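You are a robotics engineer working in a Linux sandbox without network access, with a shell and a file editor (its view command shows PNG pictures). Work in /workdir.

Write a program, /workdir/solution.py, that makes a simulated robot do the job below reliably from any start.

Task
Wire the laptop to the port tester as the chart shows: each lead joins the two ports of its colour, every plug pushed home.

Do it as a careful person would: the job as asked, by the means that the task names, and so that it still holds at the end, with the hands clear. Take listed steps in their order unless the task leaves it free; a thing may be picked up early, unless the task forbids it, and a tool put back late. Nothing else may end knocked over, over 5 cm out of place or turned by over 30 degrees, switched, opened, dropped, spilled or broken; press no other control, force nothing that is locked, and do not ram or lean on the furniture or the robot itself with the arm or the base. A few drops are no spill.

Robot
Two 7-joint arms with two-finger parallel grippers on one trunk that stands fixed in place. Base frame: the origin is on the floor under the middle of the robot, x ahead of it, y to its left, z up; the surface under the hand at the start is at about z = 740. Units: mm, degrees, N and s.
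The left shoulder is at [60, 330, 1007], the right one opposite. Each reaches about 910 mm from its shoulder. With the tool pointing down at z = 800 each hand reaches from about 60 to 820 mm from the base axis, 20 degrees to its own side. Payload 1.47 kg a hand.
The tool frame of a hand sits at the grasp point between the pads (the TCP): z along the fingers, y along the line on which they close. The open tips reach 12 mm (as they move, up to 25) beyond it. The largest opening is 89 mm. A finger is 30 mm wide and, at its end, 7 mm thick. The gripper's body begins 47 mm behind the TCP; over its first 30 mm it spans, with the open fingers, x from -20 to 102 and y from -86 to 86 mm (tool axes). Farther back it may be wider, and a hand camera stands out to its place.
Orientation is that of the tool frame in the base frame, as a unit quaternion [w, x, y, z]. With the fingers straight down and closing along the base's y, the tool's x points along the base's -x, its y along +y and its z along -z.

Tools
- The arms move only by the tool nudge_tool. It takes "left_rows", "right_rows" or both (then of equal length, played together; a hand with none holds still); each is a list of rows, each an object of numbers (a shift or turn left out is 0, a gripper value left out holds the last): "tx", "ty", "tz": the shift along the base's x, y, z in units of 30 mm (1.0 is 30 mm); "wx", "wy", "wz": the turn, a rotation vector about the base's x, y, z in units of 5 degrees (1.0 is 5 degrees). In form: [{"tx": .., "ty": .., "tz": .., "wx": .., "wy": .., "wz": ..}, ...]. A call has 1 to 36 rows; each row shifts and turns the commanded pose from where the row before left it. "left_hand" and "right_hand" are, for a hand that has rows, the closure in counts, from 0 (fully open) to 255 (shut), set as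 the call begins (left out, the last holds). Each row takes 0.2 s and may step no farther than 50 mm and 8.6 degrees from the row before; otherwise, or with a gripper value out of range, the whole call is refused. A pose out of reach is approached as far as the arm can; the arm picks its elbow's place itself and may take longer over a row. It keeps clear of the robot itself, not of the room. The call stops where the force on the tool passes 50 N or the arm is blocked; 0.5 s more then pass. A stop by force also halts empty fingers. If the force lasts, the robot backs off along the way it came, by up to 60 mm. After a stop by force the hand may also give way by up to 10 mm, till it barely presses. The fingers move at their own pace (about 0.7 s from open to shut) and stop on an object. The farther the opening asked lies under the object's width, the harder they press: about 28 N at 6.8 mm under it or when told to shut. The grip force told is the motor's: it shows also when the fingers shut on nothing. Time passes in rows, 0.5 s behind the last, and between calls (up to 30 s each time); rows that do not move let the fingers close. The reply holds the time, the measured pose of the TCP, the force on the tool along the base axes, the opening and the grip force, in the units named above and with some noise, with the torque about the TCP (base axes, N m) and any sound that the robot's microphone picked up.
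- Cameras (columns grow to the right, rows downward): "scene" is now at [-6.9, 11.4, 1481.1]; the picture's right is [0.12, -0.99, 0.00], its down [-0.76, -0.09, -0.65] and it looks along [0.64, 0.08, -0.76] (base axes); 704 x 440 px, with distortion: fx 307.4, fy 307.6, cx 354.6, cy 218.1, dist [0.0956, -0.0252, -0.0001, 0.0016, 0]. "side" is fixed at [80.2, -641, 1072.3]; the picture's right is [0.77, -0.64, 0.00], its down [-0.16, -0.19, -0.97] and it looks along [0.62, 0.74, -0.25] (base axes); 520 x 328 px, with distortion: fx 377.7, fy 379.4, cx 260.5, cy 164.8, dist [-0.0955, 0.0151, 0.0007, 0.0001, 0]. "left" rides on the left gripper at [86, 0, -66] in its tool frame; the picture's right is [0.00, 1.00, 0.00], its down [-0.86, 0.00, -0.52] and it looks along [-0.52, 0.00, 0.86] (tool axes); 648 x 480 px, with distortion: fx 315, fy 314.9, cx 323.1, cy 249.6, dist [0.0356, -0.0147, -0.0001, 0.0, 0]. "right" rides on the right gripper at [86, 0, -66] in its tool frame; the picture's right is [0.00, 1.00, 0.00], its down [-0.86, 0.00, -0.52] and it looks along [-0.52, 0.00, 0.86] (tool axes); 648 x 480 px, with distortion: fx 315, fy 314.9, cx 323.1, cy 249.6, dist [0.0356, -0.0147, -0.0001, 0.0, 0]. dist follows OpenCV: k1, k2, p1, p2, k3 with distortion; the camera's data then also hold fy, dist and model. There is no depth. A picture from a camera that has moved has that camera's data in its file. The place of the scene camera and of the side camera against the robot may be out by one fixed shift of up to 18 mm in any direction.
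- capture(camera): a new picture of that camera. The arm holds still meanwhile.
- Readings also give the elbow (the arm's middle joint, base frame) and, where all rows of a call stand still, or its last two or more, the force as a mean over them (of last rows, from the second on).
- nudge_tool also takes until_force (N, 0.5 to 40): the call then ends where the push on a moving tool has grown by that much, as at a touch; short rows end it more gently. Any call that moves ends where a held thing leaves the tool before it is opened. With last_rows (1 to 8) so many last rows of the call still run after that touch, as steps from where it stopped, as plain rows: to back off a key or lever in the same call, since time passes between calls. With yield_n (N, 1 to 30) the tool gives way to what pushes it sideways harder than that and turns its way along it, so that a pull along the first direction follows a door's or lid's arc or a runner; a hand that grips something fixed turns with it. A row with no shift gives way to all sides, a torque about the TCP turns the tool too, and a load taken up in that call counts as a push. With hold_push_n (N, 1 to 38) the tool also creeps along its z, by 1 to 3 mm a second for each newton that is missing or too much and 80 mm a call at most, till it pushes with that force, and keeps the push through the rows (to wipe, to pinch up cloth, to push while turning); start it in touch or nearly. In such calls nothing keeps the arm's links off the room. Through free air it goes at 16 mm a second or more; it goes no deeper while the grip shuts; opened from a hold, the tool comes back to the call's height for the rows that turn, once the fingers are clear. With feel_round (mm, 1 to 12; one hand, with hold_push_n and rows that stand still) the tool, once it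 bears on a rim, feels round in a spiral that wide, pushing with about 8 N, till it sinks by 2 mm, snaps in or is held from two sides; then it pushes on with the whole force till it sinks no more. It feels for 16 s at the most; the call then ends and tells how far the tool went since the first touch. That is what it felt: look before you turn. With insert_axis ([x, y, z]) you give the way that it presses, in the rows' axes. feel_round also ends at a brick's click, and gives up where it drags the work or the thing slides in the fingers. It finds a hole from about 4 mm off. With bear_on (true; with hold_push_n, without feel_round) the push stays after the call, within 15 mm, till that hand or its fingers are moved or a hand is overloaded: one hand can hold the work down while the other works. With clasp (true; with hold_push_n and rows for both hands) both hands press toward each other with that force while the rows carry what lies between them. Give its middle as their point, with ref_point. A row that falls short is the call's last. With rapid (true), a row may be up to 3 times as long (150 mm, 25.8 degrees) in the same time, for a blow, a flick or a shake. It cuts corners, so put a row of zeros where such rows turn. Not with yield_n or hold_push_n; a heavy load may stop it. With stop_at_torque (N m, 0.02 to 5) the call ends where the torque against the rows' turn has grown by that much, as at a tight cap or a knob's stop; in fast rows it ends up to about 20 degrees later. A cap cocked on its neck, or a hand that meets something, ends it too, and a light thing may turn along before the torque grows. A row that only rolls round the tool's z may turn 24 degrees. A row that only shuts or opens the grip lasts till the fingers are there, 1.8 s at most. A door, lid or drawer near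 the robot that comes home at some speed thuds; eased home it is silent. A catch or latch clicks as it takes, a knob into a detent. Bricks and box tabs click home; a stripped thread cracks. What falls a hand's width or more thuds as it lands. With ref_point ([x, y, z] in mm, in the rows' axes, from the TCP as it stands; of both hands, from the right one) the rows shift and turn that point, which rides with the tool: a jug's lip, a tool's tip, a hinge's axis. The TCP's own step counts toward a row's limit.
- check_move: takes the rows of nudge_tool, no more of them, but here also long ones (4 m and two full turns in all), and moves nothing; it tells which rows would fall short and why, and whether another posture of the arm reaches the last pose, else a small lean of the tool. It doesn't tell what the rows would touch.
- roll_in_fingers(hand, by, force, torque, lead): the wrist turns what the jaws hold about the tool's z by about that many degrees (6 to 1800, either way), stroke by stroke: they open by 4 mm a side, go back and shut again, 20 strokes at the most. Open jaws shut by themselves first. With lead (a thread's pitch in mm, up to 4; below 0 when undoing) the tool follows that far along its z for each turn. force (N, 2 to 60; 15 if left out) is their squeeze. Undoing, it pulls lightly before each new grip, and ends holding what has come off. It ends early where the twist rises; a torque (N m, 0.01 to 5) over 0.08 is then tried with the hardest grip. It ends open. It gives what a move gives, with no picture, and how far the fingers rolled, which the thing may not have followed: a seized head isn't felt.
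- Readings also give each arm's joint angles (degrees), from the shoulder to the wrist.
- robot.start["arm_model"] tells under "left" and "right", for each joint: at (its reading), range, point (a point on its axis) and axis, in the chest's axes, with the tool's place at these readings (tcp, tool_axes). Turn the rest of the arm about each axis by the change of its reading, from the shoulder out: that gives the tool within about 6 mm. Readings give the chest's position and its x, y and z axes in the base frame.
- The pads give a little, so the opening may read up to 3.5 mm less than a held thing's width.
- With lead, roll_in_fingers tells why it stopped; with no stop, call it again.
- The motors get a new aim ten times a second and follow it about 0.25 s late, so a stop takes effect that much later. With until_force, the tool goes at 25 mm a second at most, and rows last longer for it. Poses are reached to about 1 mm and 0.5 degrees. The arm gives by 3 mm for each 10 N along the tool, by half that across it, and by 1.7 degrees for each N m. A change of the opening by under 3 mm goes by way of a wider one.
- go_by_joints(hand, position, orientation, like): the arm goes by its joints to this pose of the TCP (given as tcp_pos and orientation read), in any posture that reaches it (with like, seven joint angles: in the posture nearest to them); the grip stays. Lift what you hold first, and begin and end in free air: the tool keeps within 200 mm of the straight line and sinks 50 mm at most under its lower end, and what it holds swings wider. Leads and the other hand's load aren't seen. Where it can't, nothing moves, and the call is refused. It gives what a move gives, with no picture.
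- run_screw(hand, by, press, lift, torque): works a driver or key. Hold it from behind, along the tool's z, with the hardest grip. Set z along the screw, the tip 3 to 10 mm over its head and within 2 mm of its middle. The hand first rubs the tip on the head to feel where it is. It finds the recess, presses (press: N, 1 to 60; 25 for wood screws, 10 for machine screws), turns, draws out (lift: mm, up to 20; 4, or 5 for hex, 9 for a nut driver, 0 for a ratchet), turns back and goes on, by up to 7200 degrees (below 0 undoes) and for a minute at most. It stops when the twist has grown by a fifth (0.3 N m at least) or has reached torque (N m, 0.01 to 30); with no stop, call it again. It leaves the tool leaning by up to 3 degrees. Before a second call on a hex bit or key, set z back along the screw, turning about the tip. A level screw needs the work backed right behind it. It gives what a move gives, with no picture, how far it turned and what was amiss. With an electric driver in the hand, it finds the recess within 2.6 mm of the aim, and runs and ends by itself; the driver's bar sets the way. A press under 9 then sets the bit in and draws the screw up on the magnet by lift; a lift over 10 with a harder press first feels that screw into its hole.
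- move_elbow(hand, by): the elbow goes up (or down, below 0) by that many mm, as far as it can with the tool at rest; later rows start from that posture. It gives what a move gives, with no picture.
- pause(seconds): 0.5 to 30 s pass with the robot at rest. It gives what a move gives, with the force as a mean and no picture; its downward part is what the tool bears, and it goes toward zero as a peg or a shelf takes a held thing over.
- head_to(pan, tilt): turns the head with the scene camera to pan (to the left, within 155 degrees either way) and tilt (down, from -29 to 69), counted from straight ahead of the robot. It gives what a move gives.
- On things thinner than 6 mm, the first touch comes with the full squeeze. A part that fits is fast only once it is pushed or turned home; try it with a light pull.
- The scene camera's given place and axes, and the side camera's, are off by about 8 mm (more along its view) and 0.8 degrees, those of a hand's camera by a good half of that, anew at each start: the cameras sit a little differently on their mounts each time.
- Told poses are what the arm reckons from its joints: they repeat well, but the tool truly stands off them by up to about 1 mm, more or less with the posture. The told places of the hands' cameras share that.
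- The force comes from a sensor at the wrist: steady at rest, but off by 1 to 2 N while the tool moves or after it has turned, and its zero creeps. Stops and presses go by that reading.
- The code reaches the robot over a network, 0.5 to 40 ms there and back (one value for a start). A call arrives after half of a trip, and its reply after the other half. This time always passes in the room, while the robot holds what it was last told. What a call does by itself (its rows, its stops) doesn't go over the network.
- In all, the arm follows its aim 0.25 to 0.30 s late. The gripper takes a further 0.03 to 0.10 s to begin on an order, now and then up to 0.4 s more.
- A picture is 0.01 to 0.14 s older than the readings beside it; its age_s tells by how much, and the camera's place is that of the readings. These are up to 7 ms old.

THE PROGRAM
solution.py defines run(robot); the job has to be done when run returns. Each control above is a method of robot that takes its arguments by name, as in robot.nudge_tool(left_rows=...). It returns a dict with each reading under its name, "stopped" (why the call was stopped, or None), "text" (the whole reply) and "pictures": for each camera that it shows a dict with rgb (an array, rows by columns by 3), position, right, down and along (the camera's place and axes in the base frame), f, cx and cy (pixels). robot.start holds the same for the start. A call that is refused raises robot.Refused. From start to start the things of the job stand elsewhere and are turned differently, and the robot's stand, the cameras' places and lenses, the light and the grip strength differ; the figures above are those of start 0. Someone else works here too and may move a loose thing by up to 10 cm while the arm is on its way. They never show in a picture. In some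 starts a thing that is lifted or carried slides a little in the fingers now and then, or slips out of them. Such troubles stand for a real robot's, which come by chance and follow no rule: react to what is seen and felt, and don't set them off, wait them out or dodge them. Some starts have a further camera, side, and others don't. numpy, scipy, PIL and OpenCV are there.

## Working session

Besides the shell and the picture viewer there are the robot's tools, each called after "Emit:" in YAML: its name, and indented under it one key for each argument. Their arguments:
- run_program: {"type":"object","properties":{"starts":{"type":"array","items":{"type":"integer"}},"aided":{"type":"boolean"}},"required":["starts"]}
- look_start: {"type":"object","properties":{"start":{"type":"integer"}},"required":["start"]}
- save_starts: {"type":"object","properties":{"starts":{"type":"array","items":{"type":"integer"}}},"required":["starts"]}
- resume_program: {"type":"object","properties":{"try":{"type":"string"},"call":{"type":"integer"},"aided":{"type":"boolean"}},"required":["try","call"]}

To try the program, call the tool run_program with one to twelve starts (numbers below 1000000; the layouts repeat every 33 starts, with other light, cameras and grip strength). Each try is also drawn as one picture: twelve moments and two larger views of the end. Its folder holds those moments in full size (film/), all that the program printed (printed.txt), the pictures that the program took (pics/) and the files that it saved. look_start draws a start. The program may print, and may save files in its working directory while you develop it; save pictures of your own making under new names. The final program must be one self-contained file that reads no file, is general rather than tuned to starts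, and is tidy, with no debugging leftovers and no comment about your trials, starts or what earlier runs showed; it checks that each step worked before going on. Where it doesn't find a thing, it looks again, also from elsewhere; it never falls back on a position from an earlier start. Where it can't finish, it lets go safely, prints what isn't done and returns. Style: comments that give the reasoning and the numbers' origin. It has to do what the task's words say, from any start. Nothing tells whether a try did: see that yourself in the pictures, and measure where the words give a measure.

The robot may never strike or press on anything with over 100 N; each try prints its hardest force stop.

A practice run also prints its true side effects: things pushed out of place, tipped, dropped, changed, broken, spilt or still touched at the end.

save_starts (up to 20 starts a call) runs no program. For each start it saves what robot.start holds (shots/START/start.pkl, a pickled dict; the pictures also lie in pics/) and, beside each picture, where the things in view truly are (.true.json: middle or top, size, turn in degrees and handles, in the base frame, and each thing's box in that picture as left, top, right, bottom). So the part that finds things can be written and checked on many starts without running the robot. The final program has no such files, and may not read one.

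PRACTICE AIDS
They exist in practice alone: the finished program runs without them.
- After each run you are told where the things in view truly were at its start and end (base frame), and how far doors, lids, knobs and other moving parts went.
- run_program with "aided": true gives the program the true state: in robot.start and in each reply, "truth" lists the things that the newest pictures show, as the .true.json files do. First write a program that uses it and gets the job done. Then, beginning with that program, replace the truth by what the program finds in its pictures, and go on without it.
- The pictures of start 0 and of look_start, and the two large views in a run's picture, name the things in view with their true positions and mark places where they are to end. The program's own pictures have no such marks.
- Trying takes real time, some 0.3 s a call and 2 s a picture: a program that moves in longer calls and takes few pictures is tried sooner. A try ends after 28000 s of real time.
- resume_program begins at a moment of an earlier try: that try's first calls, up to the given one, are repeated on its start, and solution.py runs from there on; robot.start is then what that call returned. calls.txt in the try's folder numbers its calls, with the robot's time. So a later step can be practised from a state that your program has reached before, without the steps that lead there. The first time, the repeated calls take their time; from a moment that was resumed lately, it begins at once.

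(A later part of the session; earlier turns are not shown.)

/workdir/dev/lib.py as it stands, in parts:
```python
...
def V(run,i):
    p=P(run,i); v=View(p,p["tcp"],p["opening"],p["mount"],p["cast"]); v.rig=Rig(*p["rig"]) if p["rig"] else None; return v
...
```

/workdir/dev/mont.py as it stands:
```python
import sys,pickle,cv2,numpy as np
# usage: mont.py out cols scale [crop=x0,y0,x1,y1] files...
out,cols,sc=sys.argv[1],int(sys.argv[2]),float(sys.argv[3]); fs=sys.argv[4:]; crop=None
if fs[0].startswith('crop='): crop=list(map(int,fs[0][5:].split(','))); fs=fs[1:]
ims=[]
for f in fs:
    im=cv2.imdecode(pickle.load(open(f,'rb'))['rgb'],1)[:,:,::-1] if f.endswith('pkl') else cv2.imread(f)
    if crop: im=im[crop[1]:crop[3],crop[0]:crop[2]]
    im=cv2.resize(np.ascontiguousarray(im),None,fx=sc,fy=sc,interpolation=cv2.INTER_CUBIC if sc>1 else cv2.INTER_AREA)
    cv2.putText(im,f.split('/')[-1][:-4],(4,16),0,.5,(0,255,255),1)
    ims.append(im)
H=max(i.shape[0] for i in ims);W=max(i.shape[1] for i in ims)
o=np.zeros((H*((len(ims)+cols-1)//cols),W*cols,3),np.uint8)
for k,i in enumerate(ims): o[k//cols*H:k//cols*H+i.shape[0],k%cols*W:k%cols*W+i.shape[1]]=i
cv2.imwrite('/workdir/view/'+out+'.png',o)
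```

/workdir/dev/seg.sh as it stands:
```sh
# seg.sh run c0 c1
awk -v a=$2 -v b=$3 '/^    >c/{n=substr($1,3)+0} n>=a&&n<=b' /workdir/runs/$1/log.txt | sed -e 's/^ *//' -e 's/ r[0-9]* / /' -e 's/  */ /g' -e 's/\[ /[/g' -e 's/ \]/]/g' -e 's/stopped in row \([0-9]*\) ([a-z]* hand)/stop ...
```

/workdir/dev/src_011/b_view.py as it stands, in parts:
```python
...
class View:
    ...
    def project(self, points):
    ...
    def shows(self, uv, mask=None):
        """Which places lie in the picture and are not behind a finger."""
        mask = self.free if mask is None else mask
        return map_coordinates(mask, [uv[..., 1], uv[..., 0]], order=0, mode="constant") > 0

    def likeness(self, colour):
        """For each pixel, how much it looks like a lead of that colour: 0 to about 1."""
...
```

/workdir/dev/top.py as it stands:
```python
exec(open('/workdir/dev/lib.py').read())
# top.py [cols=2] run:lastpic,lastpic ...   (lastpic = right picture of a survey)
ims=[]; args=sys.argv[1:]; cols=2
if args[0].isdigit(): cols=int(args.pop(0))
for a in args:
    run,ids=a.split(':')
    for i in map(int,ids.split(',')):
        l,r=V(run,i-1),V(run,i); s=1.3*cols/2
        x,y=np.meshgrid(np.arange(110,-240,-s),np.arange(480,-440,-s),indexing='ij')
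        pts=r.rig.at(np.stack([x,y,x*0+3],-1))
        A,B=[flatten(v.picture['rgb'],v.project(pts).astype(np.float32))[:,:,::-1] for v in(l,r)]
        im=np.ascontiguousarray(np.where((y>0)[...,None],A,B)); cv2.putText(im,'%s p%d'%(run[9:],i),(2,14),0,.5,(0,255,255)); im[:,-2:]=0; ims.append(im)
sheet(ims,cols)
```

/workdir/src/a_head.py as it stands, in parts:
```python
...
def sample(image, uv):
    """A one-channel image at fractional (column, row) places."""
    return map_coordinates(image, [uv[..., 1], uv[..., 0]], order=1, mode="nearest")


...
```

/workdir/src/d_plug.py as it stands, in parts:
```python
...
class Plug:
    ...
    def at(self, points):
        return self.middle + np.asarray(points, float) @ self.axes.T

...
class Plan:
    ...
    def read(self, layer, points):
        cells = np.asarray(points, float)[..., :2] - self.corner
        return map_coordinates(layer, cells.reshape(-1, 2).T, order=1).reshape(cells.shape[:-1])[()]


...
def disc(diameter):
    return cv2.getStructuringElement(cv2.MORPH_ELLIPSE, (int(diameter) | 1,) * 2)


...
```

View /workdir/view/a.png

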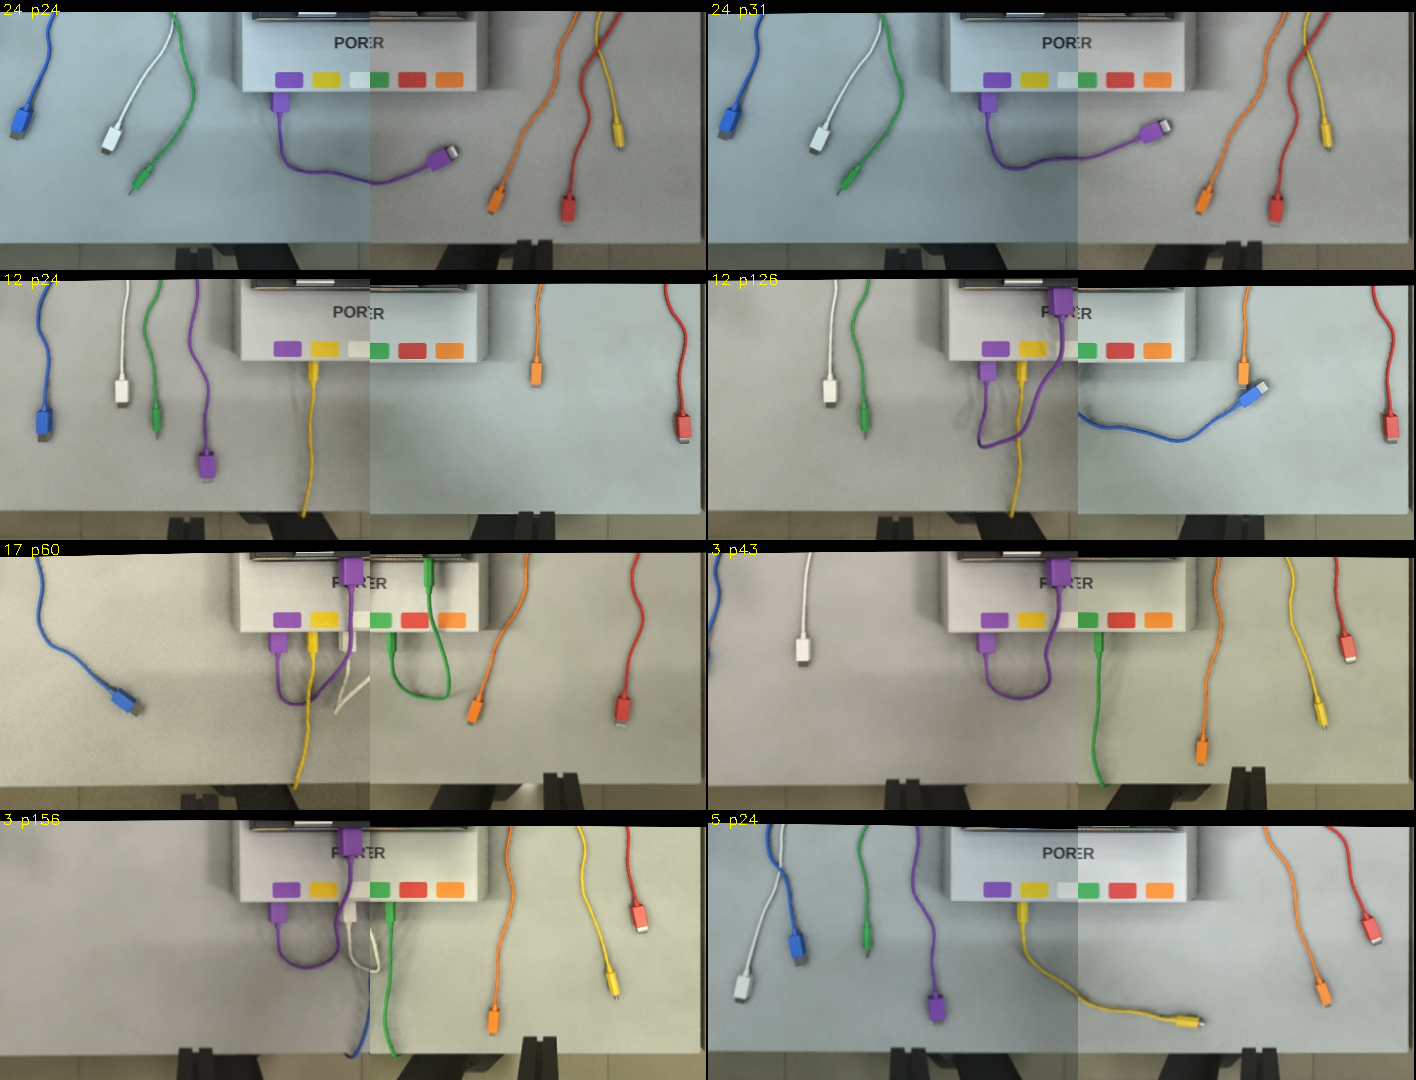

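```bash
cd /workdir && sh dev/seg.sh 012_start3 452 468 160 | grep -v "^pic"; grep -h "^# set down" runs/011_start1/log.txt | tail -4; python dev/top.py 2 011_start1:101,104,112 012_start3:170,174 012_start24:43,49,74; cd runs; python ../dev/mont.py b 4 0.55 012_start12/p05{3,4}.pkl 012_start17/p07{5,6}.pkl
```

```text
>c452 t880 l [579.8 118.2 1000.] h180 e [-0.6 0.8 -0.] [-0. -0.3 0.2] F [1.2, -0.8, -1.3] w 0.0 [65 24 -54 90 20 75 9] 
>c452 t880 r [580.5 -341.8 1000.] h-180 e [-0.3 0.5 0.9] [0.2 -0.2 -0.2] F [0.6, 0.0, 0.5] w 0.0 [38 11 -43 101 8 71 -7] 
# survey yellow(792,-355,h13 q1.00 c0.00) red(878,-396,h13 q1.00 c0.00) red(583,-463,h193 q0.95 c0.00) orange(750,-300,h355 q1.00 c0.00) yellow(498,-427,h195 q0
# cover {}
# options yellow/r/p 88.0 blue/l/c 41.8 blue/r/c 43.6 green/l/p 95.3 green/r/p 88.2 red/r/p 82.6 orange/r/p 102.1 {'yellow': 0.0, 'red': 0.0, 'orange': 18.0}
# JOB left blue laptop CABLE
>c455 t886 r [400. -560. 1020.] h-160 e [-0.6 0.5 0.2] [0.1 0. 0.1] F [0.3, 0.1, -0.2] w 0.0 [28 -24 -53 121 -20 75 -37] 
>c456 t889 l [393.2 -55.6 875.] h171 e [-0.6 0.3 -0.6] [0.1 0.1 -0.2] F [1.2, -0.9, -1.3] w 25.0 [91 19 -45 115 17 52 28] 
>c458 t890 l [379.3 -144.5 875.] h171 e [-0.7 0.5 -0.2] [0.1 0.1 -0.2] F [1.3, -0.8, -1.5] w 25.0 [90 31 -40 99 23 59 32] 
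# close [440.8 -103.7 0.] 166.8 70.4
>c460 t893 l [440.8 -103.7 774.2] h167 e [0.3 0.5 0.4] [0.2 0.1 0.3] F [1.4, -1.0, -0.8] w 14.0 [79 41 -35 100 30 48 17] 
>c461 t895 l [440.9 -103.6 761.3] h167 e [-0.4 0.2 4.] [0.2 0.1 0.3] F [0.0, 0.0, 0.5] w 14.0 [78 42 -34 101 31 47 16] stop8: touch
>c462 t896 l [440.5 -103.4 766.] h167 e [0.4 -0.2 0.2] [0. 0. -0.] F [0.0, -0.2, 0.0] w 14.0 [78 42 -34 101 31 47 16] 
>c463 t897 l [440.6 -103.4 766.] h167 e [0.3 -0.1 0.2] [-0. 0. -0.6] F [0.1, 0.0, 0.0] w 2.7 [78 42 -34 101 30 47 16] 
# grasp blue touched 0.1 w 2.7 27.8 1.0
# set down [479. -64. 767.35] 93.32 11.24 reach 136.15 tail 150.0
>c464 t901 l [479. -64. 779.3] h93 e [-0.5 0.3 -0.3] [-0.3 0.3 0.1] F [-0.7, 0.2, 0.4] w 2.7 [63 36 -23 102 20 46 -56] 
>c465 t903 l [478.9 -63.9 767.3] h93 e [-0.2 -0.6 -0.5] [-0.3 0.2 -0.3] F [-0.1, 0.1, 0.2] w 2.7 [63 38 -22 102 20 44 -57] 
>c466 t904 l [478.8 -64.1 767.1] h93 e [-0.1 0.7 -0.3] [-0.2 0.2 -0.3] F [-0.2, 0.2, 0.0] w 12.9 [63 38 -22 102 20 44 -57] 
>c467 t906 l [478.8 -63.9 890.] h93 e [0. -0.3 -0.] [-0.1 -0.1 -0.3] F [0.1, 0.4, -0.2] w 12.9 [66 26 -27 98 14 59 -53] 
# unwind right [0.15 -0.12 -0.25] [-32.5, -12.5, -1.4, 124.8, -0.4, 67.6, -53.8] None
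# set down [559.  129.  767.4] -251.34 5.87 reach 255.0 tail 30.0
# set down [511.  105.  767.4] 100.6 15.7 reach 160.65 tail 129.35
# set down [527.  129.  767.4] 101.15 4.91 reach 255.0 tail 30.0
# set down [559.  129.  767.4] -251.34 5.78 reach 255.0 tail 30.0
```

View /workdir/view/a.png

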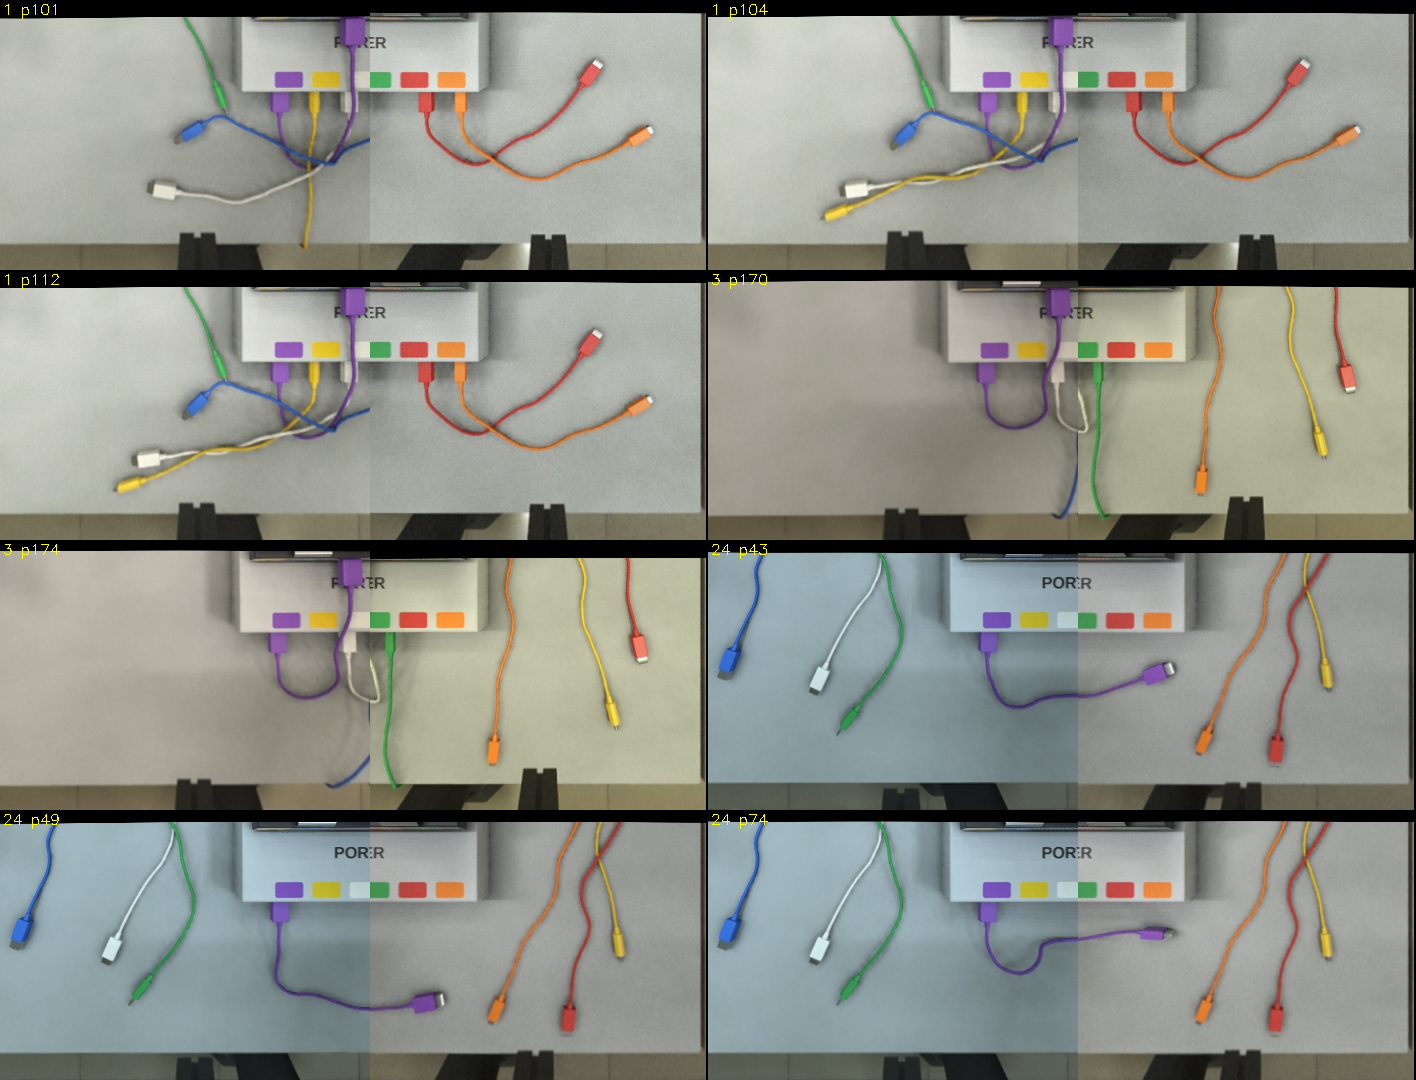

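```bash
cd /workdir && cat > /tmp/f.py <<'E'
exec(open('/workdir/dev/lib.py').read())
for run in sorted(glob.glob('/workdir/runs/012_*')):
  run=run.split('/')[-1]
  for i in (17,18):
    v=V(run,i); x,y=np.meshgrid(np.arange(-270,-222,2.),np.arange(-300,300,2.)); uv=v.project(v.rig.at(np.stack([x,y,0*x],-1))); uv=uv[v.shows(uv)]
    h,s,val=[sample(c,uv) for c in v.hsv]; m=(val>50)&(s>.15)
    o='%s %d floor h%.0f-%.0f s%.2f/%.2f v%.0f/%.0f'%(run[9:],i,*np.percentile(h[m],[10,90]),*np.percentile(s[m],[50,97]),*np.percentile(val[m],[50,97]))
    x,y=np.meshgrid(np.arange(-200,-10,1.),np.arange(-400,-150,1.)); uv=v.project(v.rig.at(np.stack([x,y,0*x],-1))); uv=uv[v.shows(uv)]
    if i==18:
      o+=' table v%.0f'%np.median(sample(v.hsv[2],uv))
      for c in('yellow','orange'):
        m=sample(cv2.erode(v.likeness(c),disc(5)),uv)>0.6
        if m.any(): o+=' | %s h%.0f s%.2f/%.2f v%.0f/%.0f'%(c,np.median(sample(v.hsv[0],uv[m])),*np.percentile(sample(v.hsv[1],uv[m]),[10,50]),*np.percentile(sample(v.hsv[2],uv[m]),[10,50]))
    print(o)
E
python /tmp/f.py
```

```text
12 17 floor h40-43 s0.22/0.23 v110/116
12 18 floor h41-44 s0.21/0.22 v108/118 table v168 | yellow h48 s0.68/0.72 v191/219 | orange h26 s0.69/0.71 v237/239
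17 17 floor h42-48 s0.21/0.25 v92/108
17 18 floor h42-45 s0.22/0.24 v119/129 table v161 | yellow h49 s0.68/0.72 v211/227
2 17 floor h40-44 s0.20/0.22 v118/129
2 18 floor h41-46 s0.22/0.23 v112/126 table v176 | yellow h48 s0.66/0.69 v212/237 | orange h27 s0.74/0.78 v234/243
22 17 floor h41-44 s0.21/0.23 v90/98
22 18 floor h41-46 s0.22/0.24 v95/105 table v146 | orange h25 s0.72/0.76 v188/208
24 17 floor h42-45 s0.19/0.21 v98/104
24 18 floor h41-46 s0.21/0.22 v108/116 table v156 | yellow h47 s0.62/0.69 v194/212 | orange h26 s0.74/0.79 v204/218
3 17 floor h41-44 s0.21/0.23 v119/128
3 18 floor h42-46 s0.23/0.25 v99/112 table v159 | yellow h48 s0.61/0.68 v178/205 | orange h28 s0.74/0.80 v199/210
5 17 floor h41-45 s0.21/0.23 v102/110
5 18 floor h42-45 s0.21/0.22 v118/124 table v175 | yellow h48 s0.63/0.67 v235/249 | orange h25 s0.68/0.70 v223/242
9 17 floor h38-44 s0.20/0.21 v115/125
9 18 floor h41-45 s0.20/0.22 v97/119 table v160 | yellow h47 s0.65/0.70 v179/209 | orange h24 s0.61/0.63 v203/231
```

```bash
cd /workdir && wc -l src/*.py && cat src/a_head.py src/b_view.py
```

```text
   92 src/a_head.py
   90 src/b_view.py
  124 src/c_rig.py
  241 src/d_plug.py
  162 src/e_arm.py
  196 src/f_table.py
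  451 src/g_job.py
   39 src/z_debug.py
 1395 total
"""Wire the laptop to the port tester: seven leads, each between the two ports of its colour.

Units: mm, degrees, N. A heading is a direction on the table, counted from the base's x to its y.
"""
from collections import namedtuple
from functools import lru_cache
from itertools import permutations

import cv2
import numpy as np
from scipy.ndimage import gaussian_filter1d, map_coordinates
from scipy.optimize import least_squares
from scipy.spatial.transform import Rotation

# ----------------------------------------------------------------------------------------------
# The parts. Sizes are measured in hand-camera pictures, hue and saturation after white balance.
# ----------------------------------------------------------------------------------------------

Kind = namedtuple("Kind", "hue sat length width height tip round")
KINDS = {
    "purple": Kind(272, 0.50, 28.0, 20.0, 11.0, 9.0, False),  # HDMI
    "yellow": Kind(48, 0.78, 28.0, 12.0, 12.0, 10.0, True),   # power barrel
    "white": Kind(None, 0.0, 28.0, 16.0, 10.0, 9.0, False),   # USB-A
    "blue": Kind(221, 0.65, 28.0, 15.0, 13.0, 13.0, False),   # network
    "green": Kind(133, 0.58, 28.0, 10.5, 10.5, 12.0, True),   # audio jack
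    "red": Kind(3, 0.72, 28.0, 16.0, 10.0, 9.0, False),       # USB-A
    "orange": Kind(24, 0.75, 28.0, 13.0, 8.0, 7.0, False),    # USB-C
}
RELIEF = 8.0     # the cone between a plug's body and its cable
CABLE = 260.0    # between the two cones

# The ports from left to right, as the chart shows them.
ROWS = {
    "tester": ("purple", "yellow", "white", "blue", "green", "red", "orange"),
    "laptop": ("yellow", "blue", "purple", "red", "white", "orange", "green"),
}
# The rig's frame: origin on the table under the tester's middle port, x into the ports, z up.
PITCH = 42.0
ROW_MIDDLE = {"tester": (0.0, 0.0, 26.0), "laptop": (80.0, 21.0, 66.0)}
TESTER_BOX = ((0.0, 300.0), (-155.0, 176.0), (0.0, 50.4))
LAPTOP_BOX = ((80.0, 300.0), (-144.0, 166.0), (50.4, 92.0))
STRIP = 215.0    # from the table's front edge to the tester

TABLE_Z = 740.0                          # from the robot's description; refined by touch
CAMERA_AT = np.array([86.0, 0.0, -66.0])  # the hand camera in the tool frame, as described
CAMERA_AXES = np.array([[0.0, 1.0, 0.0], [-0.8559, 0.0, -0.5172], [-0.5172, 0.0, 0.8559]])
FINGER_REACH = 25.3                      # tips beyond the TCP at openings of 8 to 30 mm
FINGER_HALF = 15.0                       # half a finger's width
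GRIP_BACK = 6.0                          # grip behind a plug's middle: its shoulder stands 5 mm proud
UP = np.array([0.0, 0.0, 1.0])
FLIP = np.diag([-1.0, 1.0, -1.0])  # between the tool frame and the hand frame (x ahead, z up)


def turn(axis, degrees):
    return Rotation.from_euler(axis, degrees, degrees=True).as_matrix()


def toward(heading):
    angle = np.radians(heading)
    return np.stack([np.cos(angle), np.sin(angle), 0.0 * angle], -1)


def heading_of(vector):
    return np.degrees(np.arctan2(vector[..., 1], vector[..., 0]))


def wrap(degrees):
    return (degrees + 180.0) % 360.0 - 180.0


def tool_axes(heading, lean=0.0):
    """Fingers down, the camera behind them looking along heading; lean swings the tips ahead."""
    return turn("z", heading) @ turn("y", -lean) @ FLIP


def corners(box):
    return np.array([(x, y, z) for x in box[0] for y in box[1] for z in box[2]], float)


def sample(image, uv):
    """A one-channel image at fractional (column, row) places."""
    return map_coordinates(image, [uv[..., 1], uv[..., 0]], order=1, mode="nearest")


def peak(values, index):
    """The place of the maximum near index, to a fraction of a step (by a parabola)."""
    if not 0 < index < len(values) - 1:
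        return float(index)
    a, b, c = values[index - 1:index + 2]
    return index + float(np.clip(0.5 * (a - c) / min(a - 2 * b + c, -1e-9), -1, 1))


# ----------------------------------------------------------------------------------------------
# Pictures
# ----------------------------------------------------------------------------------------------

class View:
    """A hand camera's picture with its geometry, tied to the TCP as the arm reads it."""

    def __init__(self, picture, tcp, opening, mount, cast):
        self.picture = picture
        self.rgb = picture["rgb"].astype(np.float32) / np.float32(cast)
        self.focal = np.array([picture["f"], picture.get("fy", picture["f"])], float)
        self.middle = np.array([picture["cx"], picture["cy"]], float)
        self.dist = np.array(picture.get("dist", np.zeros(5)), float)
        self.told_axes = np.array([picture["right"], picture["down"], picture["along"]], float)
        self.tcp, self.tool_axes = tcp, self.told_axes.T @ CAMERA_AXES
        self.told_place = tcp + self.tool_axes @ CAMERA_AT
        self.remount(mount)
        self.free = np.ones(self.rgb.shape[:2], np.uint8)
        self._mask_fingers(opening)
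        self.hsv = cv2.split(cv2.cvtColor(cv2.GaussianBlur(self.rgb, (0, 0), 0.6), cv2.COLOR_RGB2HSV))
        self._likeness = {}

    def remount(self, mount):
        """Correct the told camera pose by a shift and a turn, both in the camera's own axes."""
        self.place = self.told_place + mount[:3] @ self.told_axes
        self.axes = Rotation.from_rotvec(mount[3:], degrees=True).as_matrix().T @ self.told_axes

    def _mask_fingers(self, opening):
        """A finger is 7 mm thick at its tip and widens in steps toward the linkage."""
        reach = np.interp(opening, (30, 54, 89), (FINGER_REACH, 22.2, 12.3))
        for side in (-1, 1):
            for thick, back in ((8, 0), (15, 18), (36, 42)):
                box = ((-16, 16), (side * opening / 2, side * (opening / 2 + thick)), (-47, reach - back + 1))
                self.fill(self.free, self.tcp + corners(box) @ self.tool_axes.T, 0)

    def project(self, points):
        seen = (np.asarray(points, float) - self.place) @ self.axes.T
        depth = np.maximum(seen[..., 2], 1.0)
        x, y = seen[..., 0] / depth, seen[..., 1] / depth
        k1, k2, p1, p2, k3 = self.dist
        r2 = np.minimum(x * x + y * y, 2.6)  # the lens model folds back beyond the picture's corners
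        radial = 1 + r2 * (k1 + r2 * (k2 + r2 * k3))
        bent = np.stack([x * radial + 2 * p1 * x * y + p2 * (r2 + 2 * x * x),
                         y * radial + 2 * p2 * x * y + p1 * (r2 + 2 * y * y)], -1)
        return np.clip(bent * self.focal + self.middle, -5000, 5000)

    def fill(self, mask, points, value):
        """Paint the outline of a convex body into mask."""
        cv2.fillConvexPoly(mask, cv2.convexHull(np.round(self.project(points)).astype(np.int32)), value)

    def shows(self, uv, mask=None):
        """Which places lie in the picture and are not behind a finger."""
        mask = self.free if mask is None else mask
        return map_coordinates(mask, [uv[..., 1], uv[..., 0]], order=0, mode="constant") > 0

    def likeness(self, colour):
        """For each pixel, how much it looks like a lead of that colour: 0 to about 1."""
        if colour not in self._likeness:
            hue, sat, value = self.hsv
            kind = KINDS[colour]
            if kind.hue is None:
                # White is 1.2 to 1.5 times as bright as the grey table around it.
                grey = value * (1 - sat / 2)
                small = cv2.resize(np.clip(grey, 0, 255), None, fx=0.25, fy=0.25, interpolation=cv2.INTER_AREA)
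                plain = cv2.resize(((sat < 0.15) & (grey > 60) & (self.free > 0)).astype(np.float32),
                                   small.shape[::-1], interpolation=cv2.INTER_AREA) > 0.95
                small = cv2.inpaint(small.astype(np.uint8), (~plain).astype(np.uint8), 3, cv2.INPAINT_TELEA)
                table = cv2.resize(cv2.medianBlur(small, 27).astype(np.float32), grey.shape[::-1])
                span = np.clip(0.7 * (255 - table), 12, np.maximum(0.33 * table, 12))
                like = np.clip((grey - table) / span, 0, 1.2) * np.clip((0.27 - sat) / 0.1, 0, 1)
            else:
                # Red, orange and yellow are only 21 to 24 degrees of hue apart; the others have room.
                room = 11.0 if kind.hue < 60 else 26.0
                like = (np.clip((room - np.abs(wrap(hue - kind.hue))) / (0.3 * room), 0, 1)
                        * np.clip(sat / kind.sat, 0, 1.2) * np.clip((value * sat - 8) / 12, 0, 1))
            self._likeness[colour] = like.astype(np.float32)
        return self._likeness[colour]


def colour_cast(view, y_middle):
    """The tint that a camera gives the grey table, taken from the strip before the rig."""
    x, y = np.meshgrid(np.arange(420.0, 600.0, 6.0), y_middle + np.arange(-300.0, 300.0, 6.0))
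    uv = view.project(np.stack([x, y, np.full_like(x, TABLE_Z)], -1))
    uv = uv[view.shows(uv)].astype(int)
    if len(uv) < 100:
        return np.ones(3)
    colours = view.picture["rgb"][uv[:, 1], uv[:, 0]] + 1.0
    return np.median(colours / colours.mean(1, keepdims=True), 0)
```

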